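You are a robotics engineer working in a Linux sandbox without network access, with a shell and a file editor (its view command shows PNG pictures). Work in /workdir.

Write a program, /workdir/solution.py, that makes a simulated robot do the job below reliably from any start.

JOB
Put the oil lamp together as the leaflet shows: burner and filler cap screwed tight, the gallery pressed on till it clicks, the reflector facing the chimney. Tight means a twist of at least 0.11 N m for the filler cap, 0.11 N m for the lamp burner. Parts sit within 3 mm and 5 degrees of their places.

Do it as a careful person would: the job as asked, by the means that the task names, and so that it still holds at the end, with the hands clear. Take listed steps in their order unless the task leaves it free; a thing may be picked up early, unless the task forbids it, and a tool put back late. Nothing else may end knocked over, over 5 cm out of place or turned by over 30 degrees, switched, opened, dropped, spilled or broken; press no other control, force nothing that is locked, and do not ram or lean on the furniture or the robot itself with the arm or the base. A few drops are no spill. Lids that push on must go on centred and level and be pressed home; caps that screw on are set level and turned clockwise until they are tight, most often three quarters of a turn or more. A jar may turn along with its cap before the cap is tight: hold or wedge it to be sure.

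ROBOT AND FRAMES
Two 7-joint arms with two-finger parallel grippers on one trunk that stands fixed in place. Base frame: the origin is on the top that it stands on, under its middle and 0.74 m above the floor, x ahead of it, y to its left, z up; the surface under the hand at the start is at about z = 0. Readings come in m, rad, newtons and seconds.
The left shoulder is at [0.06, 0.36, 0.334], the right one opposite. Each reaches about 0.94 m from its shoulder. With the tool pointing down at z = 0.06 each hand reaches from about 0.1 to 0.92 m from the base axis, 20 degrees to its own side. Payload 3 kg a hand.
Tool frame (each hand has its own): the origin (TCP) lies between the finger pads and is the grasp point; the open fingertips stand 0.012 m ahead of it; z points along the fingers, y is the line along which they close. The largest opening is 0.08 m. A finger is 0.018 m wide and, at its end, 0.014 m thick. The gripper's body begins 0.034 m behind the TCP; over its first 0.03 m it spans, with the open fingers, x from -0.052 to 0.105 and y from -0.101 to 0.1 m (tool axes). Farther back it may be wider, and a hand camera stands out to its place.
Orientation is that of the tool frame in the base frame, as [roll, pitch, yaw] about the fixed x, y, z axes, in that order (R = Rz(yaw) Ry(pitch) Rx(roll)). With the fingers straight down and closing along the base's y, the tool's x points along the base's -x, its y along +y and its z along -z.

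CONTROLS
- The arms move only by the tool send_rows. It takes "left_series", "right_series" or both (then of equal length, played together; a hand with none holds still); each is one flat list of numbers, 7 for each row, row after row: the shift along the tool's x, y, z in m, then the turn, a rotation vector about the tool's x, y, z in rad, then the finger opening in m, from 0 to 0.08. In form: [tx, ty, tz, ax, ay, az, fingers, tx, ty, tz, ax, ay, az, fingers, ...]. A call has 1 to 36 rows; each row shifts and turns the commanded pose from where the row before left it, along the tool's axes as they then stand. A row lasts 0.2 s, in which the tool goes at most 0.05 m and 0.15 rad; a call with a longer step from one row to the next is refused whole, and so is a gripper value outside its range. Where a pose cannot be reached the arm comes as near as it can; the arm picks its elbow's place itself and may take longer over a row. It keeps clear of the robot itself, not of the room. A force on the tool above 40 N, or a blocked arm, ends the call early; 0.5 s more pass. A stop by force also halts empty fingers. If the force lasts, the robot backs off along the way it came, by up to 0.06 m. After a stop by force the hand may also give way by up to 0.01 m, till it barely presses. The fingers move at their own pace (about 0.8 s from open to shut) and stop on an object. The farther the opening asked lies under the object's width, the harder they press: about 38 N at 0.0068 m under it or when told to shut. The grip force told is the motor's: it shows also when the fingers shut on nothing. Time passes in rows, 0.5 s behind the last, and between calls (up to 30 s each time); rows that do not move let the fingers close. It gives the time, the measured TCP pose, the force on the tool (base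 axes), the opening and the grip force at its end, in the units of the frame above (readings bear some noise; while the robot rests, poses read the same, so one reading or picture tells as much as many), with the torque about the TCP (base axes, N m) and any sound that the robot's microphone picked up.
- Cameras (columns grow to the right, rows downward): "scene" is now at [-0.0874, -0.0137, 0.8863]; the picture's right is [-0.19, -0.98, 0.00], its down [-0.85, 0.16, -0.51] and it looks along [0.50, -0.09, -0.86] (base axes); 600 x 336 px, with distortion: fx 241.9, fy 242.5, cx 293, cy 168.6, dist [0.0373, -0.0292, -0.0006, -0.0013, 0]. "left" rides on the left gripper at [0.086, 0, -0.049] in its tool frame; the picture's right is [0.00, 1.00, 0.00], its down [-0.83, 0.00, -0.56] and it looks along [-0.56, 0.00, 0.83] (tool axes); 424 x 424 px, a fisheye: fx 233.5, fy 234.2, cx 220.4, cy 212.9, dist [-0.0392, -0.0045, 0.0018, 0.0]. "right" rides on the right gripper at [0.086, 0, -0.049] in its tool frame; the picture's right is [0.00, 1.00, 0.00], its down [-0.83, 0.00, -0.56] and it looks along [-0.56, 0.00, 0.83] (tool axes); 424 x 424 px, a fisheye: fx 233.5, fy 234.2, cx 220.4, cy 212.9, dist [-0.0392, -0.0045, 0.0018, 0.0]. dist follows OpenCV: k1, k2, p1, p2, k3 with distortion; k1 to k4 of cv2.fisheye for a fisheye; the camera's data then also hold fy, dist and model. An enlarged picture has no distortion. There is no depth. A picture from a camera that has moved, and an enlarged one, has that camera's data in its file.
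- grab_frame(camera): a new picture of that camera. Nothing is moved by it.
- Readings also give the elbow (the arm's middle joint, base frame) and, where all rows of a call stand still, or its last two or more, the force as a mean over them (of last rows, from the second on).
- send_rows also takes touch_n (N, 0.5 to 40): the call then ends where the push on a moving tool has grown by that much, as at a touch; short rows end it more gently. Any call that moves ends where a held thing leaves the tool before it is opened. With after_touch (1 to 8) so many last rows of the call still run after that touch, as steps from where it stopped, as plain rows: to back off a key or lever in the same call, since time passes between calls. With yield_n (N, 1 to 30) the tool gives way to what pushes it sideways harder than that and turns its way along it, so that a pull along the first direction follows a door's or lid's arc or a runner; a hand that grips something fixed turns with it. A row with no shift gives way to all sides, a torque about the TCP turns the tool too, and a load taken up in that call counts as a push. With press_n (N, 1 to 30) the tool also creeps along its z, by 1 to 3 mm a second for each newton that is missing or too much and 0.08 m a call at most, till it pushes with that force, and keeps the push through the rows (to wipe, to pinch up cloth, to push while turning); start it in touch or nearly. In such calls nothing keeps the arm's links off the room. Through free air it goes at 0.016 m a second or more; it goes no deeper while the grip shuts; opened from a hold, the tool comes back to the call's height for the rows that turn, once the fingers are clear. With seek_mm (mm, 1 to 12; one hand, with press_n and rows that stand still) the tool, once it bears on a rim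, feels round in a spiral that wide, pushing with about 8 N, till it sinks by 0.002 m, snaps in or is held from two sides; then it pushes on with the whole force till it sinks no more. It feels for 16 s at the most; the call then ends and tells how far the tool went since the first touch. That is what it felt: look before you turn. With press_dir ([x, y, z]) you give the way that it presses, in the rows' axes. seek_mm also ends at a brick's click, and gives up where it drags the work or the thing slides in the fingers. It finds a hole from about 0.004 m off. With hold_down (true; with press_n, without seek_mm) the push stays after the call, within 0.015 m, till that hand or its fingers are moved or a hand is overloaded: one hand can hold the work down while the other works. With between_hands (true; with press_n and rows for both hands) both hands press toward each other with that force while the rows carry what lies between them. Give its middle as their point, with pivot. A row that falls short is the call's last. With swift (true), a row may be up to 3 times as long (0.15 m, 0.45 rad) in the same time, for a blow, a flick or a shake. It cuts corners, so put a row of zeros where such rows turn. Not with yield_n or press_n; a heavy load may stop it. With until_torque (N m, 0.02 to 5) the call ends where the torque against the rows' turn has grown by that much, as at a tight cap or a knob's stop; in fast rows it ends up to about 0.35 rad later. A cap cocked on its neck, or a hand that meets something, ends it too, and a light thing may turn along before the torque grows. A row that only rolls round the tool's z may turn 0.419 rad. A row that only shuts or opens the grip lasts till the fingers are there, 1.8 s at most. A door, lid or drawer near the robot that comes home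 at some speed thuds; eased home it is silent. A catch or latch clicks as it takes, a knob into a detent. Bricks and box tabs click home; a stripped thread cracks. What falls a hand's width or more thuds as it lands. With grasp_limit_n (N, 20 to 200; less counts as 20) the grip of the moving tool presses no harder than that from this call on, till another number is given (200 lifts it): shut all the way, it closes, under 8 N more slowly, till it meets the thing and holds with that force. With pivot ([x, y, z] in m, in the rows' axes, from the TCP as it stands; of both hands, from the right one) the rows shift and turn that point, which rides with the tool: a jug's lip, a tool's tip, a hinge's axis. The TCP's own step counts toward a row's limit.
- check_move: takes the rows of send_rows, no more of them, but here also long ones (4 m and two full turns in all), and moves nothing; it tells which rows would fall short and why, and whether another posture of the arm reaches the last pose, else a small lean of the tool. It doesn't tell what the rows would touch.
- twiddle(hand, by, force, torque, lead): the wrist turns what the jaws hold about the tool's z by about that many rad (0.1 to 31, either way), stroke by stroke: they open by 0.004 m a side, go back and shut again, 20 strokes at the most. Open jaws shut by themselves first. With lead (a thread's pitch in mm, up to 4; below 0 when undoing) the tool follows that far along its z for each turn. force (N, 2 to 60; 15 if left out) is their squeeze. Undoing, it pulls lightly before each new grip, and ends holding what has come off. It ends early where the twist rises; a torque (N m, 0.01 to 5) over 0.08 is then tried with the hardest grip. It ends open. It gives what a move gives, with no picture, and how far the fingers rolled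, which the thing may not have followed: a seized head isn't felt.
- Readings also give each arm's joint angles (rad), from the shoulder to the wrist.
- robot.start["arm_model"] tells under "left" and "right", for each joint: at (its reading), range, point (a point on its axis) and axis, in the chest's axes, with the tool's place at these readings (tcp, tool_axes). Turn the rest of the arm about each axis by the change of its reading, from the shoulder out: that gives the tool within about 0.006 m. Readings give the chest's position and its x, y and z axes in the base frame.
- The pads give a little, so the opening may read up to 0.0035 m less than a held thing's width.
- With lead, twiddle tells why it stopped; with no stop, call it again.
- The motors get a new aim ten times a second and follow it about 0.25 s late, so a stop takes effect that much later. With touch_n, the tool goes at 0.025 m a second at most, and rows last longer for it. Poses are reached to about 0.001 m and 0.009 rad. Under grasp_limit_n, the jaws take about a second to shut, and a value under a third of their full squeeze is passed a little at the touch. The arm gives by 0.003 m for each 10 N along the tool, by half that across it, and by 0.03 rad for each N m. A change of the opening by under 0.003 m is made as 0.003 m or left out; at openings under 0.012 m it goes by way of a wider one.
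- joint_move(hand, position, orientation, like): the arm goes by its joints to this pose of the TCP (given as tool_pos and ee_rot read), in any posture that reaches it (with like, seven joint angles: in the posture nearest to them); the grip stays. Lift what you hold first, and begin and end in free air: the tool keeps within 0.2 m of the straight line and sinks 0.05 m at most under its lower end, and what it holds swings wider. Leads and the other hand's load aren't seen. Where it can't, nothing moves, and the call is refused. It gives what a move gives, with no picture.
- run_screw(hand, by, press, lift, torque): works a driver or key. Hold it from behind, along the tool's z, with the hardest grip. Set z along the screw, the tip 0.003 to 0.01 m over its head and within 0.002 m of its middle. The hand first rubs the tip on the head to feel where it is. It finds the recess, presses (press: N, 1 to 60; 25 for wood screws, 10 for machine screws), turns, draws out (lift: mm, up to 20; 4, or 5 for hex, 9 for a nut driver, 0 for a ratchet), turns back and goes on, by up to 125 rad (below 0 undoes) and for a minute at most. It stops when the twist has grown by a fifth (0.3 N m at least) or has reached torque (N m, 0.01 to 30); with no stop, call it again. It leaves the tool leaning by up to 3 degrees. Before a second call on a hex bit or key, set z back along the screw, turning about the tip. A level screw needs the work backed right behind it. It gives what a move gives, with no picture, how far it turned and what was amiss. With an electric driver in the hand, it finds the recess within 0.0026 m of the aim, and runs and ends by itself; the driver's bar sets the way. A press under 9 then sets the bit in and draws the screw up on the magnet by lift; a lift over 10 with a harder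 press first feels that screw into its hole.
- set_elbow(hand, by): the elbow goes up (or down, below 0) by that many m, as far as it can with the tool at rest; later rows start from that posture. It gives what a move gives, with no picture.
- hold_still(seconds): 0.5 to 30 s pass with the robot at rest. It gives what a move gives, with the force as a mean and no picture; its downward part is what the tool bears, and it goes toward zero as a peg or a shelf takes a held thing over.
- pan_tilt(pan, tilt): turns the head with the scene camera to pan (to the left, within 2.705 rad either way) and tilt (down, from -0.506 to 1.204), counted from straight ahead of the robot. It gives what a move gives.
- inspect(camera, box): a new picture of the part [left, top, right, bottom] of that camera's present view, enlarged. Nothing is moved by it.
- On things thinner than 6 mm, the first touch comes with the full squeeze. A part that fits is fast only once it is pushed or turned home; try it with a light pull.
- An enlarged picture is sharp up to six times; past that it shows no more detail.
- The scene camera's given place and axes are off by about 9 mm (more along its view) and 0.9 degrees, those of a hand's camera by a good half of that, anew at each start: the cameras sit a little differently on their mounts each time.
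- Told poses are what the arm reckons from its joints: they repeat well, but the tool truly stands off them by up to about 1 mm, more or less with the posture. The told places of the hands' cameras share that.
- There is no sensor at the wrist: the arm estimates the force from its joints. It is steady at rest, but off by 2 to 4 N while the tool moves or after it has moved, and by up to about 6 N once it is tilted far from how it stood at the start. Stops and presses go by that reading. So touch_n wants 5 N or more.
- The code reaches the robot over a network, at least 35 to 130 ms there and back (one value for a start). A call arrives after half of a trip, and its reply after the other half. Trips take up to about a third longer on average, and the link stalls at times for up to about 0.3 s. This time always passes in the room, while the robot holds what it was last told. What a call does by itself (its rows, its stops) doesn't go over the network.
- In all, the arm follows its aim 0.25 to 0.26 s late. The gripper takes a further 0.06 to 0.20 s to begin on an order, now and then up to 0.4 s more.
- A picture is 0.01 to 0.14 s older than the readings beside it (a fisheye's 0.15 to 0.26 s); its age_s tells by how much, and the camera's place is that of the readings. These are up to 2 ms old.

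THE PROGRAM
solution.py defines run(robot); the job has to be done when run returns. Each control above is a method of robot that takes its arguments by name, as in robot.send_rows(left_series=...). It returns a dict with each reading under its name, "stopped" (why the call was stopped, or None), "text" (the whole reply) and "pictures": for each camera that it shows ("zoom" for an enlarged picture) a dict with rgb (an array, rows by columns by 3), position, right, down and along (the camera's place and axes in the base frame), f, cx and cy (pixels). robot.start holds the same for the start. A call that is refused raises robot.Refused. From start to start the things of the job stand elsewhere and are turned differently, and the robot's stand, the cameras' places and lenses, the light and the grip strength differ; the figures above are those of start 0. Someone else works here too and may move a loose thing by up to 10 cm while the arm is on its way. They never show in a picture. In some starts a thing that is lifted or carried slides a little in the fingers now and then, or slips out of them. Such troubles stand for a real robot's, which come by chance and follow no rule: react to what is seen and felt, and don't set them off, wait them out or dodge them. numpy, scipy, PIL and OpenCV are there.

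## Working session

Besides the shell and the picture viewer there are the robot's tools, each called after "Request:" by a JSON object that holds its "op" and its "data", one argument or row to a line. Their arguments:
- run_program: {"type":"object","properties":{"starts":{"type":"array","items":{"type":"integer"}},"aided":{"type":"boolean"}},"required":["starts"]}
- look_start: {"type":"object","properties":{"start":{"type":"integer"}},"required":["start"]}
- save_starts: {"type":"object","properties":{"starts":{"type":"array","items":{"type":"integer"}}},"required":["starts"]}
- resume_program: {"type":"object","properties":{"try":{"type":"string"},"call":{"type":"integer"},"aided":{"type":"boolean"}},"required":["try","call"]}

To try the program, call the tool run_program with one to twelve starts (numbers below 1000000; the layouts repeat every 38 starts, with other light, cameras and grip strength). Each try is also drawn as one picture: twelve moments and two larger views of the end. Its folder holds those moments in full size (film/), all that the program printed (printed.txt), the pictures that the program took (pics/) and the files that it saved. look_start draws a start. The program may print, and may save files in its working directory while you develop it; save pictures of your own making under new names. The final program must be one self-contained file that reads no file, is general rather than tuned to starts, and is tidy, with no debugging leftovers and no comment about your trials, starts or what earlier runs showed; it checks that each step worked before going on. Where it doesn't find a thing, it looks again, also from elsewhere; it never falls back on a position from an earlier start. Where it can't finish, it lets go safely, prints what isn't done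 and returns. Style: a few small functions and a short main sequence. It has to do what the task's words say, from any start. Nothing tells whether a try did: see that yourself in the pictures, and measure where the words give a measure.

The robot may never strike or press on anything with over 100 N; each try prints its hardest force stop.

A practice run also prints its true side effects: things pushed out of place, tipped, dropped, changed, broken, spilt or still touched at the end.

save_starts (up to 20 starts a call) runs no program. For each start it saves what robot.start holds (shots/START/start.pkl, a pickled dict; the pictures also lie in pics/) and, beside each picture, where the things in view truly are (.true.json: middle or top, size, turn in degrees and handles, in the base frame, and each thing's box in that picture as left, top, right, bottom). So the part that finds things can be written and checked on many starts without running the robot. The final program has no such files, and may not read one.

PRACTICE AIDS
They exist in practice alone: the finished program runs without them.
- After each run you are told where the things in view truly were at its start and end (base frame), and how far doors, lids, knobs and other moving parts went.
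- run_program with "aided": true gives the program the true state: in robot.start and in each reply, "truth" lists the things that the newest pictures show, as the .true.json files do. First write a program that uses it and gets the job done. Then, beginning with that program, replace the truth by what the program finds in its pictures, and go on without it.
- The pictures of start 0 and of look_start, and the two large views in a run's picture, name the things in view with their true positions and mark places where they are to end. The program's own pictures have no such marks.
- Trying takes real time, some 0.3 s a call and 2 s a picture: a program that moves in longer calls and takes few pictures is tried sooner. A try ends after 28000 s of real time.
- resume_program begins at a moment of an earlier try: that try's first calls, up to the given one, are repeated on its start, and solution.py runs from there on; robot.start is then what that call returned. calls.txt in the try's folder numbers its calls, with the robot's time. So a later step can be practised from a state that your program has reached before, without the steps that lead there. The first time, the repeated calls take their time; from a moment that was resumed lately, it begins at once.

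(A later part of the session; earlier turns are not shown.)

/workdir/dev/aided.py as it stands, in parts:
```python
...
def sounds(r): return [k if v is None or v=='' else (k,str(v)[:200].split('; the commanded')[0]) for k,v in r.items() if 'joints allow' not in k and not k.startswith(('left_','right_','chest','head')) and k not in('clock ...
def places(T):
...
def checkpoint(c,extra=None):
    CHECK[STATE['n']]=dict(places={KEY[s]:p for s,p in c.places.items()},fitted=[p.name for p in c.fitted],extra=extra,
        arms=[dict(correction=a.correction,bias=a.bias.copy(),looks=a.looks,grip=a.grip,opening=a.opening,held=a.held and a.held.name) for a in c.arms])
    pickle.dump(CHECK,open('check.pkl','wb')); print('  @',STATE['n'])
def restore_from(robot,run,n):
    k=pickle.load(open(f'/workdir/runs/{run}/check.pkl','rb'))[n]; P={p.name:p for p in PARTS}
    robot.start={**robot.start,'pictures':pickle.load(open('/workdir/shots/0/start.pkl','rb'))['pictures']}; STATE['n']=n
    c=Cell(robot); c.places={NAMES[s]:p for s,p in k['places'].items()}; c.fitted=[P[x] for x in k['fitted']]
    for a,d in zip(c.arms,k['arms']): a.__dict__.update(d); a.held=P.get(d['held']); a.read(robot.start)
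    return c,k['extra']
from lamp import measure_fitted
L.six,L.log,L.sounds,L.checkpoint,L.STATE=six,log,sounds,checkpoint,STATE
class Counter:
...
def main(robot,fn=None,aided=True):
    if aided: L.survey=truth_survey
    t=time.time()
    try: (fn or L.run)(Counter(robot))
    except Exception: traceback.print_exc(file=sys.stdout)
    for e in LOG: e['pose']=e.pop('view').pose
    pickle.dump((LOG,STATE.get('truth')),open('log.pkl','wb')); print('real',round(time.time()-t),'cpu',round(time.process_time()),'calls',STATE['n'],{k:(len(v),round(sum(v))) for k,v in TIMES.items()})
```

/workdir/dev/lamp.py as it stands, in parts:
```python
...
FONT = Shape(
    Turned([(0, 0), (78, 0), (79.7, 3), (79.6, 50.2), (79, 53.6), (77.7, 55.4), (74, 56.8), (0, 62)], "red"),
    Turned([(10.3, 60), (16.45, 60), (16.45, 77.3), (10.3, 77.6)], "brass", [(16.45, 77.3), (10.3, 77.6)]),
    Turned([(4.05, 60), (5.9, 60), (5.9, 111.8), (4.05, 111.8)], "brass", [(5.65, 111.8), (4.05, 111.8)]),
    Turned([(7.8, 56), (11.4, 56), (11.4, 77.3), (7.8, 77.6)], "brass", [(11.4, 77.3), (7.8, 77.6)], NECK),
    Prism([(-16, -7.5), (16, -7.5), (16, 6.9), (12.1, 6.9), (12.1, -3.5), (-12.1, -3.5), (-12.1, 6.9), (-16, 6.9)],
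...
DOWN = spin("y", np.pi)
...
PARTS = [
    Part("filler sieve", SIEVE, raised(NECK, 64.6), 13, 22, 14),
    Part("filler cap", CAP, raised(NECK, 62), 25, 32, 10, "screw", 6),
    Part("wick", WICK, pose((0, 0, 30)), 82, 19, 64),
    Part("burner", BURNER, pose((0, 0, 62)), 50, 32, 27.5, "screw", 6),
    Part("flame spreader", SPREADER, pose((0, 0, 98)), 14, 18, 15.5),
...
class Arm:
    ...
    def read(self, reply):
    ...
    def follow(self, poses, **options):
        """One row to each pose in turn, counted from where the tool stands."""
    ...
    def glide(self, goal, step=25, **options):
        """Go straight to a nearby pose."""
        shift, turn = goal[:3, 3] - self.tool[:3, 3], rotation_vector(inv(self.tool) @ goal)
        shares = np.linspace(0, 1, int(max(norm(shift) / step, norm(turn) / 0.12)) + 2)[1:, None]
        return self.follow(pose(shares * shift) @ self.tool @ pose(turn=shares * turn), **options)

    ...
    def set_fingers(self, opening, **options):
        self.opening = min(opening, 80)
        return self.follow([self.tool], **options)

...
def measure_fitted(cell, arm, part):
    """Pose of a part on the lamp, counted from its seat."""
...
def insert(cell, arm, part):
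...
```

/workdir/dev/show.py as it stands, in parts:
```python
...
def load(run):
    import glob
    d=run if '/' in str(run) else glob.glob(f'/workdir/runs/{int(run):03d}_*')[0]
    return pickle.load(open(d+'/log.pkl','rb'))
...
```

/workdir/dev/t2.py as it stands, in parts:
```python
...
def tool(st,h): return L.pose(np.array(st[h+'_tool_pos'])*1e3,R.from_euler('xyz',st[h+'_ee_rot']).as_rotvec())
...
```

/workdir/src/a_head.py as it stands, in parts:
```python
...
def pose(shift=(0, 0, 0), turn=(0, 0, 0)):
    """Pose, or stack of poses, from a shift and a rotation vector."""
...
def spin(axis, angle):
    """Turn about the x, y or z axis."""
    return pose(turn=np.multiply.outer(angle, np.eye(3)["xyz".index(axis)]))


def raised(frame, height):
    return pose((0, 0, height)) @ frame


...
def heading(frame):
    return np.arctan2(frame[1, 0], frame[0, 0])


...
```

```bash
cd /workdir; cut -c1-260 runs/012*/printed.txt
```

```text
cal left [246.9   10.33 179.1 ] [ 306.17   19.36   -0.42    2.48  -12.96 1435.29] 0.83
cal left [341.72  22.   179.46] [ 305.59   17.42   -0.22   -4.39   10.89 1430.04] 0.89
cal left [296.93  -0.58 179.61] [ 306.11   19.15   -0.54    1.46  -13.67 1432.3 ] 0.83
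cal [-0.12  2.59 -0.27 12.08 -0.87  5.81] [ 305.76   18.32   -0.      0.      0.   1425.98] [0.82, 0.89, 0.84]
cal right [363.75  28.82 181.13] [ 308.91   22.43    2.11   -8.33    6.61 1427.02] 0.88
cal right [288.98 -13.76 180.56] [ 307.08   12.84    1.84    6.96   -3.1  1430.82] 0.85
cal right [320.86  50.36 180.91] [ 305.05   22.96    2.06  -10.54    4.52 1426.35] 0.88
cal [-2.05  5.27  4.81  9.28  1.23  1.52] [ 306.07   17.91    0.      0.      0.   1427.43] [0.88, 0.84, 0.88]
  @ 39
/workdir/dev/lamp.py:873: RuntimeWarning: invalid value encountered in arccos
  print(part.name, arm.name, 'cost', round(way.cost, 2), 'tilt', round(np.arccos(-way.tool[2, 2]), 2), way.hover.round(2))  # DBG
filler sieve right cost 0.09 tilt nan [ 1.02  1.02 -0.    1.12  0.    1.01 -0.92]
  loose [  461.01   296.09    -0.06    -0.      -0.   -2513.27] 0.74
  grip 20.5 27.3 [1.4 1.4 0. ]
  held [-0.43 -0.52  0.38  1.   -0.4   0.  ] [-0.44 -0.54 26.38] 0.65
  held [-1.76 -0.53  0.98 -0.15 30.21  0.  ] [-0.97 -0.52 26.97] 0.82
  mouth [ 1.38 -0.21  0.11  0.    0.    0.86] 0.84
  over [ 0.05  0.36 17.44]
  in 56 [ 0.14  0.79 -0.49] [1.3 2.  1.3] [('stopped in row 5 (right hand)', 'the force on the tool changed by as much as was asked')]
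  @ 56
  fitted [-0.8   0.22 -0.51  0.29 -4.44 -0.  ] 0.83
  lamp [-0.88 -0.03  0.2   0.    0.   -5.43] 0.84
  @ 61
filler cap right cost 0.26 tilt 0.0 [ 0.9   0.59  0.15  1.94 -0.14  0.63 -2.76]
  loose [ 365.74  178.46   -0.26    0.      0.   2600.54] 0.87
  grip 30.700000000000003 27.8 [0.8 1.4 1.1]
  held [ 0.39 -0.23  0.1   4.95  0.13  0.  ] [ 0.39 -0.34 22.1 ] 0.29
  held [-0.66 -0.41  3.67 -1.24 15.1   0.01] [-0.33 -0.38 25.67] 0.77
  mouth [ 0.47  0.65 -0.05  0.    0.    8.42] 0.8
  over [ 0.39 -0.38 29.58]
  in 80 [ 0.19  0.1  15.06] [-0.8  0.9  1. ] [('stopped in row 5 (right hand)', 'the force on the tool changed by as much as was asked')]
  seek 81 [-0.43  1.45  8.97] [-0.1  1.5  2.1] [('the right tool went since the first touch', '[-0.0008, 0.0011, -0.0059]'), ('stopped in row 5 (right hand)', 'it sank and bears again, or is held from two sides')] 122.2
  @ 81
  turn [   1.24   -0.9     0.58    9.78    0.59 1608.91] [ 1.28 -0.15  8.36] [3.2 0.  5.6] [-0.49 -0.41 -0.16] []
  turn [  -0.35    0.41    2.2    -2.4     0.76 1598.02] [0.73 0.05 6.16] [ 2.1 -0.3  4.3] [-0.4  -0.4  -0.08] []
  turn [ -0.32   0.3    1.2   -3.29  -7.44 592.  ] [0.23 0.92 4.96] [0.7 0.9 1.7] [-0.08 -0.07 -0.01] [('stopped in row 4 (right hand)', 'the torque grew by the amount asked')]
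  fitted [  0.6   -0.02   7.47   2.81 -13.09   0.  ] 0.86
  lamp [-0.68 -0.04  0.14  0.    0.   -5.1 ] 0.85
  @ 95
wick right cost 0.05 tilt 0.0 [ 1.19  0.66  0.07  1.63 -0.05  0.86 -0.61]
Traceback (most recent call last):
  File "/workdir/dev/aided.py", line 66, in main
    try: (fn or L.run)(Counter(robot))
         ~~~~~~~~~~~~~^^^^^^^^^^^^^^^^
  File "/workdir/dev/lamp.py", line 936, in run
    insert(cell, pick(cell, part), part)
                 ~~~~^^^^^^^^^^^^
  File "/workdir/dev/lamp.py", line 874, in pick
    cell.go(arm, way.hover)
    ~~~~~~~^^^^^^^^^^^^^^^^
  File "/workdir/dev/lamp.py", line 732, in go
    self.travel(arm, goal)
    ~~~~~~~~~~~^^^^^^^^^^^
  File "/workdir/dev/lamp.py", line 722, in travel
    stopped = arm.swing(joints)["stopped"]
              ~~~~~~~~~^^^^^^^^
  File "/workdir/dev/lamp.py", line 633, in swing
    return self.read(self.robot.joint_move(
                     ~~~~~~~~~~~~~~~~~~~~~^
  File "/workdir/dev/aided.py", line 57, in g
    try: return f(**a)
                ~^^^^^
Refused: it found no way there; nothing moved
real 475 cpu 20 calls 96 {'joint_move': (27, 214), 'pan_tilt': (1, 5), 'hold_still': (15, 44), 'grab_frame': (1, 2), 'inspect': (26, 41), 'send_rows': (26, 150)}
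cal left [340.06 -25.04 179.51] [ 386.75    4.03   -1.78    3.33  -15.91 1900.53] 0.84
cal left [451.28  14.11 179.8 ] [ 396.15    1.68   -1.06    0.65   14.64 1896.93] 0.87
cal left [333.71  -5.72 179.66] [ 387.34    5.25   -1.5     3.41  -17.28 1902.31] 0.82
cal [-6.    3.68 -1.48 13.81  4.71  6.78] [ 391.63    3.4    -0.01    0.      0.   1896.39] [0.83, 0.87, 0.81]
cal right [451.14  13.35 180.64] [ 393.74    3.64    9.25  -10.49   13.44 1905.16] 0.88
cal right [340.47 -26.15 180.15] [ 389.58    3.38    9.31   16.82  -11.66 1906.38] 0.85
cal right [444.26  33.11 180.68] [ 393.43    4.97    9.08  -14.75    1.76 1905.75] 0.88
cal [-1.07 -1.52  8.49 15.08 -3.72 -4.09] [ 391.47    3.88    0.03    0.      0.   1908.66] [0.87, 0.85, 0.87]
  @ 44
filler sieve right cost 0.1 tilt 0.0 [ 1.02  0.54  0.1   2.01 -0.09  0.6  -1.5 ]
  loose [  322.46   184.42     0.01     0.       0.   -1500.98] 0.78
  grip 20.7 31.5 [ 2.3  1.4 -0.1]
  held [-0.32 -0.48 -0.16 -0.56  0.59 -0.  ] [-0.3  -0.46 25.84] 0.66
  held [-1.04 -0.53 -0.09 -2.5  28.98  0.04] [-0.29 -0.46 25.9 ] 0.83
  mouth [ 0.93 -0.6   0.    0.    0.    5.9 ] 0.92
  over [-0.48  0.08 17.06]
  in 64 [0.04 1.01 1.21] [ 0.7 -1.4  1.5] [('stopped in row 5 (right hand)', 'the force on the tool changed by as much as was asked')]
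  @ 64
  fitted [-0.59  0.14  0.31 -2.26 -3.07  0.  ] 0.85
  lamp [-0.91  0.27  0.36  0.    0.   -8.5 ] 0.83
  @ 69
filler cap right cost 0.35 tilt 0.3 [1.04 0.31 0.36 2.43 0.31 0.57 0.88]
  loose [ 107.19   99.23   -0.29    0.      0.   1291.54] 0.83
  grip 31.3 32.1 [ 1.3 -0.1  1.4]
  held [ 0.07 -0.28 -0.44  0.18 -2.47 -0.01] [-6.27 -0.28 22.85] 0.59
  held [-2.1  -0.39 -0.11 -0.26 19.13 -0.18] [-7.93 -0.39 23.31] 0.85
  mouth [0.47 0.47 0.25 0.   0.   1.36] 0.81
  over [ 0.01 -0.43 29.16]
  in 86 [ 0.01 -0.34 13.67] [2.4 0.7 0.4] [('stopped in row 5 (right hand)', 'the force on the tool changed by as much as was asked')]
  seek 87 [-1.02  0.27  8.77] [1.  0.1 3. ] [('the right tool went since the first touch', '[-0.0013, -0.0004, -0.0001]'), ('stopped in row 5 (right hand)', 'it sank and bears again, or is held from two sides')] 134.3
  @ 87
  turn [ -0.12   1.14   0.07 -24.77  -9.14 448.55] [ 0.61 -0.54  8.86] [ 1.5 -0.3 -0.9] [ 0.29  0.35 -0.03] [('stopped in row 3 (right hand)', 'the torque grew by the amount asked')]
  fitted [-0.03  1.16  8.   -8.29 -5.32  0.  ] 0.85
  lamp [-0.6   1.22 -0.12  0.    0.   15.9 ] 0.88
  @ 93
wick left cost 2.35 tilt 0.0 [ 1.95  0.77 -1.8   2.9   1.13  0.85 -0.62]
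  loose [  371.27   399.91     4.02    -4.39     6.46 -1570.79] 0.86
  grip 18.4 32.3 [ 0.7  0.2 -1.8]
  held [-0.38 -0.19  0.4   0.19 -3.67 -0.  ] [-0.66 -0.21 76.4 ] 0.8
  held [-1.25 -0.07  1.    2.04  1.9  -0.  ] [-1.11 -0.22 77.  ] 0.82
  mouth [-0.73 -0.42  0.27  0.    0.   -3.94] 0.83
  over [-0.57  0.19 86.44]
  in 115 [-0.11 -0.1  -0.77] [ 1.7  1.6 -0.1] [('stopped in row 19 (left hand)', 'the force on the tool changed by as much as was asked')]
  @ 115
  fitted [ 0.6  -0.26  0.89 -1.64 13.25 -0.  ] 0.88
  lamp [-0.23  0.3  -0.25  0.    0.   -6.51] 0.87
  @ 120
burner right cost 0.1 tilt 0.0 [ 1.02  1.13  0.    0.88 -0.    1.13 -0.5 ]
  loose [ 476.51  315.42    0.19    0.      0.   1780.24] 0.81
  grip 43.9 32.0 [ 0.8 -0.4  1.5]
  held [-0.16 -0.01 -0.17  0.11 -0.18 -0.  ] [-0.17 -0.01 39.33] 0.06
  held [ 2.65 -0.12 -9.27  0.29 92.73 -0.01] [ 6.31 -0.13 30.06] 0.14
  mouth [ 1.24 -0.07  0.12  0.    0.    5.98] 0.73
  over [ 0.16 -0.09 54.11]
  in 139 [-0.04  0.41 33.33] [ 1.5 -0.2  1.4] [('stops so far', '1, the hardest at 40 N'), ('stopped in row 6 (right hand)', 'the force on the tool passed its limit at 40 N (the readings are from after the stop)')]
  seek 140 [-5.66 -0.57 33.06] [ 2.9 -0.9  0.6] [('the right tool went since the first touch', '[-0.0055, -0.0006, -0.0002]'), ('stops so far', '2, the hardest at 40 N'), ('stopped in row 5 (right hand)', 'the force on the tool passed its limit at 40 N (the re
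  @ 140
  turn [  -0.18   -1.15    0.01   -2.26   -6.67 1607.21] [-5.34  7.93 33.61] [ 2.5 -1.4  5.9] [-0.01  0.02 -0.02] [('stops so far', '2, the hardest at 40 N')]
  turn [   1.84   -1.82   -1.86   -4.95   -0.55 1003.3 ] [-4.83  0.57 32.99] [ 2.7 -0.4  0. ] [ 0.1   0.24 -0.02] [('stops so far', '3, the hardest at 40 N'), ('stopped in row 6 (right hand)', 'the force on the tool passed its limit at 40 N (the readings are f
  fitted [ 0.8   0.78 -7.53 -7.24 -6.66  0.  ] 0.25
  lamp [0.42 0.09 0.16 0.   0.   5.55] 0.82
  @ 150
flame spreader right cost 0.05 tilt 0.0 [ 1.23  0.4   0.05  2.24 -0.04  0.5  -0.5 ]
  loose [ 214.36  162.2    -0.05    0.      0.   2600.54] 0.89
  grip 17.0 31.9 [-0.3  1.1  3. ]
  held [-0.51 -0.21 -0.53  2.04 -1.29 -0.  ] [-0.54 -0.26 26.97] 0.6
  held [-0.26 -0.41 -1.06 -3.12  9.71  0.02] [ 0.   -0.32 26.43] 0.77
  mouth [-0.17 -0.41  0.19  0.    0.    2.46] 0.43
  over [ 0.36  0.23 17.62]
  in 166 [ 1.05  0.5  -0.14] [ 1.4 -0.1  1.5] [('stops so far', '3, the hardest at 40 N'), ('stopped in row 5 (right hand)', 'the force on the tool changed by as much as was asked')]
  @ 166
  fitted [  0.05  -0.44  -0.34  -2.14 -17.07  -0.  ] 0.92
  lamp [ 0.27  0.58 -0.2   0.    0.    2.35] 0.88
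  @ 171
gallery left cost 0.55 tilt 0.0 [ 1.24  0.73  0.1   1.7  -0.1   0.72 -1.12]
Traceback (most recent call last):
  File "/workdir/dev/aided.py", line 66, in main
    try: (fn or L.run)(Counter(robot))
         ~~~~~~~~~~~~~^^^^^^^^^^^^^^^^
  File "/workdir/dev/lamp.py", line 936, in run
    insert(cell, pick(cell, part), part)
                 ~~~~^^^^^^^^^^^^
  File "/workdir/dev/lamp.py", line 874, in pick
    cell.go(arm, way.hover)
    ~~~~~~~^^^^^^^^^^^^^^^^
  File "/workdir/dev/lamp.py", line 732, in go
    self.travel(arm, goal)
    ~~~~~~~~~~~^^^^^^^^^^^
  File "/workdir/dev/lamp.py", line 722, in travel
    stopped = arm.swing(joints)["stopped"]
              ~~~~~~~~~^^^^^^^^
  File "/workdir/dev/lamp.py", line 633, in swing
    return self.read(self.robot.joint_move(
                     ~~~~~~~~~~~~~~~~~~~~~^
  File "/workdir/dev/aided.py", line 57, in g
    try: return f(**a)
                ~^^^^^
Refused: it found no way there; nothing moved
real 880 cpu 37 calls 175 {'joint_move': (54, 388), 'pan_tilt': (1, 5), 'hold_still': (27, 73), 'grab_frame': (1, 3), 'inspect': (44, 74), 'send_rows': (48, 301)}
```

```bash
cd /workdir && cat > solution.py <<'EOF'
import sys; sys.path.insert(0,'/workdir/dev')
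import aided
from aided import *
def exp(robot):
    cell,goal=restore(robot,12,81) if 0 else restore_from(robot,'012_start13',81)
    arm=cell.arms[1]; part=PARTS[1]
    arm.set_fingers(44); arm.held=None; cell.fitted.append(part)
    arm.glide(raised(arm.tool,45))
    p=measure_fitted(cell,arm,part)
    seat=cell.places[FONT]@part.seat
    T=pose(seat[:3,3]+(0,0,9+23),(0,0,heading(arm.tool@inv(DOWN))))@DOWN
    arm.glide(T,step=8)
    print(arm.joints)
    for by in (1.0,2.5,10):
        r=arm.read(robot.twiddle(hand=arm.name,by=by,force=15,torque=0.2,lead=2))
        print(by,r['clock'],arm.joints[6],arm.tool[:3,3]-T[:3,3],arm.width,arm.force,arm.torque,sounds(r))
    print(r['text'])
    checkpoint(cell)
    arm.set_fingers(0,grasp_limit_n=200); r=arm.read(robot.hold_still(seconds=.5)); print('shut',arm.width,arm.force,arm.torque)
    for i in range(8):
        b=arm.tool; r=arm.follow([arm.tool@spin('z',.03)]*3); print(r['clock'],r['right_ee_rot'],arm.force,arm.torque,sounds(r))
    arm.set_fingers(44); arm.glide(raised(arm.tool,45)); measure_fitted(cell,arm,part)
def run(robot): aided.main(robot,exp)
EOF
python3 - <<'EOF'
s=open('/workdir/dev/aided.py').read()
s=s.replace("def restore(robot,run,n):\n    import glob\n    k=pickle.load(open(glob.glob(f'/workdir/runs/{run:03d}_*')[0]+'/check.pkl','rb'))[n]","def restore_from(robot,run,n):\n    k=pickle.load(open(f'/workdir/runs/{run}/check.pkl','rb'))[n]")
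s=s.replace("L.six,L.log","from lamp import measure_fitted\nL.six,L.log")
open('/workdir/dev/aided.py','w').write(s)
EOF
sed -i 's/restore(robot,12,81) if 0 else //' solution.py; python3 -c "import solution"; sed -n 78,84p runs/012_start13/calls.txt
```

```text
78 116.7 s hold_still
79 116.8 s inspect
80 118.6 s send_rows
81 122.2 s send_rows
82 124.4 s send_rows
83 125.8 s send_rows
84 127.2 s send_rows
```

Request:
{"op": "resume_program", "data": {
  "try": "012_start13",
  "call": 81
}}

```text
start 13: the program ran to its end; ended at 211 s after 24 calls; force stops 0; side effects: none; picture: runs/013_start13/film.png
truly, at the start (base frame, m): oil lamp font middle [0.298, 0.01, 0.056], turned 82.0 degrees; filler sieve middle [0.461, 0.296, 0.011], turned -144.0 degrees; round wick middle [0.28, 0.295, 0.045], turned -87.0 degrees; flame spreader middle [0.543, 0.251, 0.014], turned 100.0 degrees; glass chimney middle [0.224, -0.273, 0.075], turned 35.0 degrees; lamp reflector middle [0.403, -0.257, 0.097], turned -74.0 degrees; filler cap middle [0.367, 0.179, 0.013], turned 149.0 degrees; lamp burner middle [0.268, 0.465, 0.022], turned 48.0 degrees; chimney gallery middle [0.272, -0.15, 0.013], turned 57.0 degrees; lamp leaflet middle [0.587, -0.105, 0.133], turned -91.0 degrees; lamp parts rack middle [0.284, 0.225, 0.008], turned -87.0 degrees; slotted block middle [0.406, -0.256, 0.018], turned -74.0 degrees
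truly, at the end (base frame, m): oil lamp font middle [0.298, 0.01, 0.056], turned 82.0 degrees; filler sieve middle [0.315, 0.075, 0.076], turned -159.0 degrees; round wick middle [0.28, 0.295, 0.045], turned -87.0 degrees; flame spreader middle [0.543, 0.251, 0.014], turned 100.0 degrees; glass chimney middle [0.224, -0.273, 0.075], turned 35.0 degrees; lamp reflector middle [0.403, -0.257, 0.097], turned -74.0 degrees; filler cap middle [0.315, 0.076, 0.081], turned -29.0 degrees; lamp burner middle [0.268, 0.465, 0.022], turned 48.0 degrees; chimney gallery middle [0.272, -0.15, 0.013], turned 57.0 degrees; lamp parts rack middle [0.284, 0.225, 0.008], turned -87.0 degrees; lamp leaflet middle [0.587, -0.105, 0.133], turned -91.0 degrees; slotted block middle [0.406, -0.256, 0.018], turned -74.0 degrees
  fitted [ 0.51  0.91  7.91  0.89 23.38  0.  ] 0.86
  lamp [-0.5   0.11  0.12  0.    0.   -3.33] 0.85
[ 0.88  0.31  0.14  2.38 -0.09  0.45 -0.85]
1.0 135.2 0.126 [ 0.24  0.51 -0.58] 47.7 [0.6 1.4 1.7] [-0.13 -0.08 -0.14] [('fingers rolled', '0.995'), ('strokes', '1')]
2.5 153.5 0.403 [ 0.04  0.11 -1.18] 47.7 [0.6 2.2 0.4] [-0.05 -0.03 -0.05] [('fingers rolled', '2.496'), ('strokes', '3')]
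10 195.2 0.974 [-0.26 -0.19 -4.98] 47.7 [0.7 1.3 2.1] [ 0.   -0.02 -0.05] [('fingers rolled', '10.001'), ('strokes', '5')]
clock: 195.2
left_tool_pos: [0.4707, 0.5588, 0.5434]
left_ee_rot: [-3.142, 0.002, 3.138]
left_wrist_force: [-0.4, 1.0, 1.9]
left_mean force: [-0.49, 0.94, 1.84]
left_ft_torque: [-0.05, 0.06, -0.05]
left_width: 0.08
left_grasp_force: 0.1
left_joint angles: [-0.412, -0.3, -0.031, 1.85, -0.007, 1.588, -0.447]
left_elbow: [0.0458, 0.3571, 0.6598]
right_tool_pos: [0.3149, 0.0754, 0.0889]
right_ee_rot: [3.133, 0.0, 3.124]
right_wrist_force: [0.7, 1.3, 2.1]
right_mean force: [0.32, 1.25, 2.16]
right_ft_torque: [0.0, -0.02, -0.05]
right_width: 0.0477
right_grasp_force: 0.1
right_joint angles: [1.19, 0.323, -0.136, 2.382, 0.113, 0.433, 0.974]
right_elbow: [0.1371, -0.1988, 0.608]
chest position: [0.0001, 0.0002, 0.3339]
chest axes: [[1.0, 0.0, 0.0], [0.0, 1.0, 0.0], [0.0, 0.0, 1.0]]
head pan, tilt: [0.0, 1.148]
fingers rolled: 10.001
strokes: 5
  @ 90
shut 30.4 [0.7 1.4 2.1] [-0.02 -0.02 -0.07]
198.7 [3.133, 0.0, 3.1] [0.9 0.9 1.5] [ 0.01 -0.05 -0.01] []
199.9 [3.133, 0.0, 3.073] [0.2 2.  1.4] [-0.17 -0.09 -0.04] []
201.0 [3.133, 0.0, 3.042] [-0.3  2.   1.2] [-0.1  -0.11 -0.09] []
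202.2 [3.133, 0.0, 3.009] [0.2 1.6 1.7] [-0.14 -0.14 -0.02] []
203.4 [3.133, 0.0, 2.983] [-0.8  2.1  0.3] [-0.24 -0.21 -0.06] []
204.6 [3.133, 0.0, 2.952] [0.2 1.7 1.2] [-0.14 -0.09 -0.15] []
205.8 [3.133, 0.0, 2.922] [0.3 0.8 1.4] [-0.07 -0.07 -0.12] []
207.0 [3.133, 0.0, 2.892] [-0.3  1.7  2. ] [-0.03 -0.06 -0.04] []
  fitted [-0.3  -1.09  4.2  17.66  0.24  0.  ] 0.86
  lamp [-0.46 -0.19 -0.09  0.    0.   -1.3 ] 0.82
real 285 cpu 2 calls 105 {'send_rows': (14, 53), 'hold_still': (3, 8), 'inspect': (4, 6), 'twiddle': (3, 217)}
```

```bash
cd /workdir; ls; ls src dev runs; wc -l src/*.py; cat src/a_head.py src/b_shapes.py
```

```text
alltruth.txt
dev
pics
runs
shots
solution.py
src
start0
dev:
__pycache__
aided.py
base.py
build.py
cal0.pkl
cal30.pkl
e1.py
e2.py
e3.py
e4.py
lamp.py
m1.py
m2.py
m3.py
m4.py
m5.py
meas.py
mont.py
show.py
t1.py
t2.py
t3.py
t4.py
t5.py
t6.py
truth.py
tune.py
tune2.py
viz.py

runs:
003_start1
004_start7
005_start7
006_start30
007_start30
008_start0
009_start30
010_start20
011_start20
012_start13
012_start35
013_start13

src:
a_head.py
b_shapes.py
c_fit.py
d_arm.py
e_parts.py
f_robot.py
g_cell.py
h_look.py
j_job.py
   73 src/a_head.py
  174 src/b_shapes.py
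  181 src/c_fit.py
  112 src/d_arm.py
   45 src/e_parts.py
   76 src/f_robot.py
  100 src/g_cell.py
   87 src/h_look.py
   88 src/j_job.py
  936 total
"""Put the oil lamp together as its leaflet shows.

Lengths are in millimetres and angles in radians; a pose is a 4 x 4 matrix in the base frame.
Things are found by colour and then measured by fitting the edges of their shapes to pictures.
"""
from copy import copy
from dataclasses import dataclass
from functools import cached_property
from itertools import islice, product

import cv2
import numpy as np
from numpy.linalg import inv, norm
from scipy.ndimage import gaussian_filter1d, map_coordinates
from scipy.spatial.transform import Rotation


class Trouble(Exception):
    """A step did not go as meant."""


# ---------------------------------------------------------------- poses

def pose(shift=(0, 0, 0), turn=(0, 0, 0)):
    """Pose, or stack of poses, from a shift and a rotation vector."""
    shift, turn = np.broadcast_arrays(np.asarray(shift, float), np.asarray(turn, float))
    result = np.tile(np.eye(4), shift.shape[:-1] + (1, 1))
    matrices = Rotation.from_rotvec(turn.reshape(-1, 3).copy()).as_matrix()
    result[..., :3, :3] = matrices.reshape(shift.shape + (3,))
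    result[..., :3, 3] = shift
    return result


def spin(axis, angle):
    """Turn about the x, y or z axis."""
    return pose(turn=np.multiply.outer(angle, np.eye(3)["xyz".index(axis)]))


def raised(frame, height):
    return pose((0, 0, height)) @ frame


def moved(frame, points):
    return points @ frame[..., :3, :3].swapaxes(-1, -2) + frame[..., None, :3, 3]


def nudged(start, pivot, change):
    """`start` after a shift and turn (six numbers) given in the frame `pivot`."""
    return pivot @ pose(change[..., :3], change[..., 3:]) @ inv(pivot) @ start


def rotation_vector(frame):
    return Rotation.from_matrix(frame[:3, :3]).as_rotvec()


def heading(frame):
    return np.arctan2(frame[1, 0], frame[0, 0])


def angle_between(a, b):
    return np.arctan2(norm(np.cross(a, b)), a @ b)


def along_polyline(corners, step):
    """Evenly spread points on a polyline, and its direction at each."""
    points, directions = [], []
    for a, b in zip(corners[:-1], corners[1:]):
        count = int(np.ceil(norm(b - a) / step))
        points.append(a + np.outer((np.arange(count) + 0.5) / count, b - a))
        directions.append(np.tile((b - a) / norm(b - a), (count, 1)))
    return np.vstack(points), np.vstack(directions)


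# ---------------------------------------------------------------- shapes

class Solid:
    """A flat outline (counter-clockwise) that is swept into a body and stands at `place`."""

    def __init__(self, outline, colour, place=np.eye(4)):
        self.outline = np.array([*outline, outline[0]], float)
        self.colour, self.place = colour, place
        self.corner = self.outline.min(0) - 1
        self.cell = np.ptp(self.outline, axis=0).max() / 800
        cells = ((self.outline - self.corner) / self.cell).round().astype(np.int32)
        mask = cv2.fillPoly(np.zeros(cells.max(0)[::-1] + 3, np.uint8), [cells], 1)
        self.mask = cv2.erode(mask, np.ones((3, 3), np.uint8)) > 0

    def in_outline(self, u, v):
        rows = np.clip((v - self.corner[1]) / self.cell + 0.5, 0, self.mask.shape[0] - 1)
        columns = np.clip((u - self.corner[0]) / self.cell + 0.5, 0, self.mask.shape[1] - 1)
        return self.mask[rows.astype(int), columns.astype(int)]


class Turned(Solid):
    """An outline (r, z) turned about z. `rims` are the circles (r, z) that show as edges."""

    def __init__(self, outline, colour, rims=(), place=np.eye(4)):
        super().__init__(outline, colour, place)
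        self.rims = rims

    def contains(self, points):
        return self.in_outline(np.hypot(points[..., 0], points[..., 1]) + self.cell * 2, points[..., 2])

    @staticmethod
    def circle(radius, height, step):
        angle = np.linspace(0, 2 * np.pi, int(2 * np.pi * radius / step) + 6, endpoint=False)
        cos, sin = np.cos(angle), np.sin(angle)
        return np.c_[radius * cos, radius * sin, height + 0 * cos], np.c_[-sin, cos, 0 * cos]

    def surface(self, step):
        rings = np.vstack([self.outline, along_polyline(self.outline, step)[0]])
        return np.vstack([self.circle(r, z, step)[0] for r, z in rings])

    def edges(self, eye, step):
        """Points and directions of the rims and of the outline as seen from `eye`."""
        found = [self.circle(r, z, step) for r, z in self.rims]
        sides = np.diff(self.outline, axis=0)[:, ::-1] * (1, -1)
        for corner, *normals in zip(self.outline[1:], sides, np.roll(sides, -1, axis=0)):
            if corner[0] > 0 and all(norm(corner - rim) > 0.5 for rim in self.rims):
                points, directions = self.circle(*corner, step)
                facing = np.c_[points[:, :2] @ eye[:2] / corner[0] - corner[0], eye[2] - points[:, 2]] @ np.transpose(normals)
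                found.append((points[facing.prod(1) < 0], directions[facing.prod(1) < 0]))
        (r, z), (dr, dz) = (a.T for a in along_polyline(self.outline, step))
        cosine = (r + dr / np.maximum(dz, 1e-6) * (eye[2] - z)) / np.hypot(*eye[:2])
        grazed = (abs(cosine) < 1) & (dz > 0.1)
        r, z, dr, dz, cosine = (a[grazed] for a in (r, z, dr, dz, cosine))
        for side in (-1, 1):
            angle = np.arctan2(eye[1], eye[0]) + side * np.arccos(cosine)
            cos, sin = np.cos(angle), np.sin(angle)
            found.append((np.c_[r * cos, r * sin, z], np.c_[dr * cos, dr * sin, dz]))
        return found


class Prism(Solid):
    """An outline (x, z) drawn out along y from `front` to `back`."""

    def __init__(self, outline, front, back, colour, place=np.eye(4)):
        super().__init__(outline, colour, place)
        self.front, self.back = front, back

    def contains(self, points):
        x, y, z = np.moveaxis(points, -1, 0)
        return self.in_outline(x, z) & (y > self.front + 0.1) & (y < self.back - 0.1)

    def surface(self, step):
        ring = np.vstack([self.outline, along_polyline(self.outline, step)[0]])
        layers = np.linspace(self.front, self.back, int((self.back - self.front) / step) + 2)
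        return np.vstack([np.insert(ring, 1, y, axis=1) for y in layers])

    def edges(self, eye, step):
        ends = [np.insert(self.outline, 1, y, axis=1) for y in (self.front, self.back)]
        lines = ends + [np.array(pair) for pair in zip(ends[0][1:], ends[1][1:])]
        return [along_polyline(line, step) for line in lines]


def box(x, y, z, colour, place=np.eye(4)):
    return Prism([(x[0], z[0]), (x[1], z[0]), (x[1], z[1]), (x[0], z[1])], *y, colour, place)


class Shape:
    """A thing made of solids."""

    def __init__(self, *solids):
        self.solids = solids

    def plus(self, other, place):
        """This shape with another one fixed to it."""
        added = [copy(solid) for solid in other.solids]
        for solid in added:
            solid.place = place @ solid.place
        return Shape(*self.solids, *added)

    @cached_property
    def surface(self):
        return np.vstack([moved(s.place, s.surface(np.clip(np.ptp(s.outline, axis=0).max() / 12, 6, 15)))
                          for s in self.solids])

    @cached_property
    def bounds(self):
        """Lowest and highest corner of each solid."""
        return [(points.min(0), points.max(0)) for points in (moved(s.place, s.surface(6)) for s in self.solids)]

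    @cached_property
    def middle(self):
        return (self.surface.min(0) + self.surface.max(0)) / 2

    @cached_property
    def radius(self):
        return norm(self.surface - self.middle, axis=1).max()

    def hides(self, points):
        """Which of the points lie inside opaque material."""
        inside = np.zeros(points.shape[:-1], bool)
        near = norm(points - self.middle, axis=-1) < self.radius + 1
        for solid in self.solids:
            if solid.colour != "glass":
                inside[near] |= solid.contains(moved(inv(solid.place), points[near]))
        return inside

    def edges(self, eye, step):
        found = [(moved(s.place, points), directions @ s.place[:3, :3].T) for s in self.solids
                 for points, directions in s.edges(moved(inv(s.place), eye)[0], step)]
        return [np.vstack(column) for column in zip(*found)]


NECK = pose((57.9, 0, 0))
SLOT = pose((0, 86.6, 0))
FONT = Shape(
    Turned([(0, 0), (78, 0), (79.7, 3), (79.6, 50.2), (79, 53.6), (77.7, 55.4), (74, 56.8), (0, 62)], "red"),
    Turned([(10.3, 60), (16.45, 60), (16.45, 77.3), (10.3, 77.6)], "brass", [(16.45, 77.3), (10.3, 77.6)]),
    Turned([(4.05, 60), (5.9, 60), (5.9, 111.8), (4.05, 111.8)], "brass", [(5.65, 111.8), (4.05, 111.8)]),
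    Turned([(7.8, 56), (11.4, 56), (11.4, 77.3), (7.8, 77.6)], "brass", [(11.4, 77.3), (7.8, 77.6)], NECK),
    Prism([(-16, -7.5), (16, -7.5), (16, 6.9), (12.1, 6.9), (12.1, -3.5), (-12.1, -3.5), (-12.1, 6.9), (-16, 6.9)],
          -51.6, -6, "brass", SLOT @ spin("x", -np.pi / 2)),
    box((-16, 16), (3.5, 6.9), (6, 51.6), "brass", SLOT),
    Turned([(0, 80), (1.4, 80), (1.4, 103.5), (7.4, 103.5), (7.4, 107.4), (0, 107.4)], "brass",
           [(7.4, 103.5), (7.4, 107.4)], spin("z", 3.578) @ pose((0, 0, 44)) @ spin("y", np.pi / 2)))
SIEVE = Shape(Turned(
    [(0, 0), (5.4, 0), (7.4, 3), (7.4, 13), (10.75, 13), (10.75, 22), (6.95, 22), (6.95, 13.5), (0, 13.5)],
    "steel", [(5.4, 0), (10.75, 13), (10.75, 22), (6.95, 22)]))
CAP = Shape(Turned(
    [(12.2, 0), (15.87, 0), (15.87, 23.9), (12, 25.4), (0, 26), (0, 22), (12.2, 22)],
    "brass", [(12.2, 0), (15.87, 0), (15.87, 22), (15.87, 23.9)]))
WICK = Shape(
    Turned([(6.45, 0), (8.4, 0), (9.55, 1.5), (9.55, 67), (6.45, 67)], "brass", [(6.45, 0), (8.4, 0)]),
    Turned([(6.45, 67), (9.62, 67), (9.62, 82), (6.45, 82)], "steel", [(9.62, 66.8), (9.42, 82), (6.45, 82)]))
BURNER = Shape(Turned(
    [(17, 0), (22.85, 0), (22.85, 26), (15.9, 26), (15.9, 44), (10.35, 44), (10.35, 16), (17, 16)],
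    "brass", [(17, 0), (22.85, 0), (22.85, 16), (22.8, 26), (15.9, 26), (15.85, 44), (10.35, 44)]))
SPREADER = Shape(Turned(
    [(0, 0), (2.1, 0), (3.55, 2), (3.55, 14), (9, 14), (9, 27), (6.5, 28), (0, 28)],
    "brass", [(2.1, 0), (9, 14), (9, 27)]))
GALLERY = Shape(Turned(
    [(16.4, 0), (29.07, 0), (29.07, 14.4), (27, 14.4), (25, 10), (25, 5), (16.4, 5)],
    "steel", [(16.4, 0), (29.07, 0), (29.07, 5), (29.07, 14.4), (16.4, 5)]))
CHIMNEY = Shape(Turned(
    [(0, 0), (24.5, 0), (24.5, 24), (34.4, 55), (34.4, 68.5), (21, 118), (21, 150), (0, 150)],
    "glass", [(24.5, 0), (21, 150), (18.85, 150)]))
DISC = pose((0, -4.6, 135))
REFLECTOR = Shape(
    Prism([(-8, 0), (8, 0), (11, 4.5), (11, 152), (-11, 152), (-11, 4.5)], -2.5, 2.5, "brass"),
    Prism([(50 * np.cos(a), 50 * np.sin(a)) for a in np.arange(16) * np.pi / 8], -2.1, 2.1, "mirror", DISC))
BLOCK = Shape(box((-45, 45), (-35, 35), (0, 36), "wood"))
RACK = Shape(box((-95, 95), (-30, 30), (0, 16), "wood"))
LEAFLET = Shape(Prism([(-96, 0), (96, 0), (0, 265)], -210, 210, "paper"))
```

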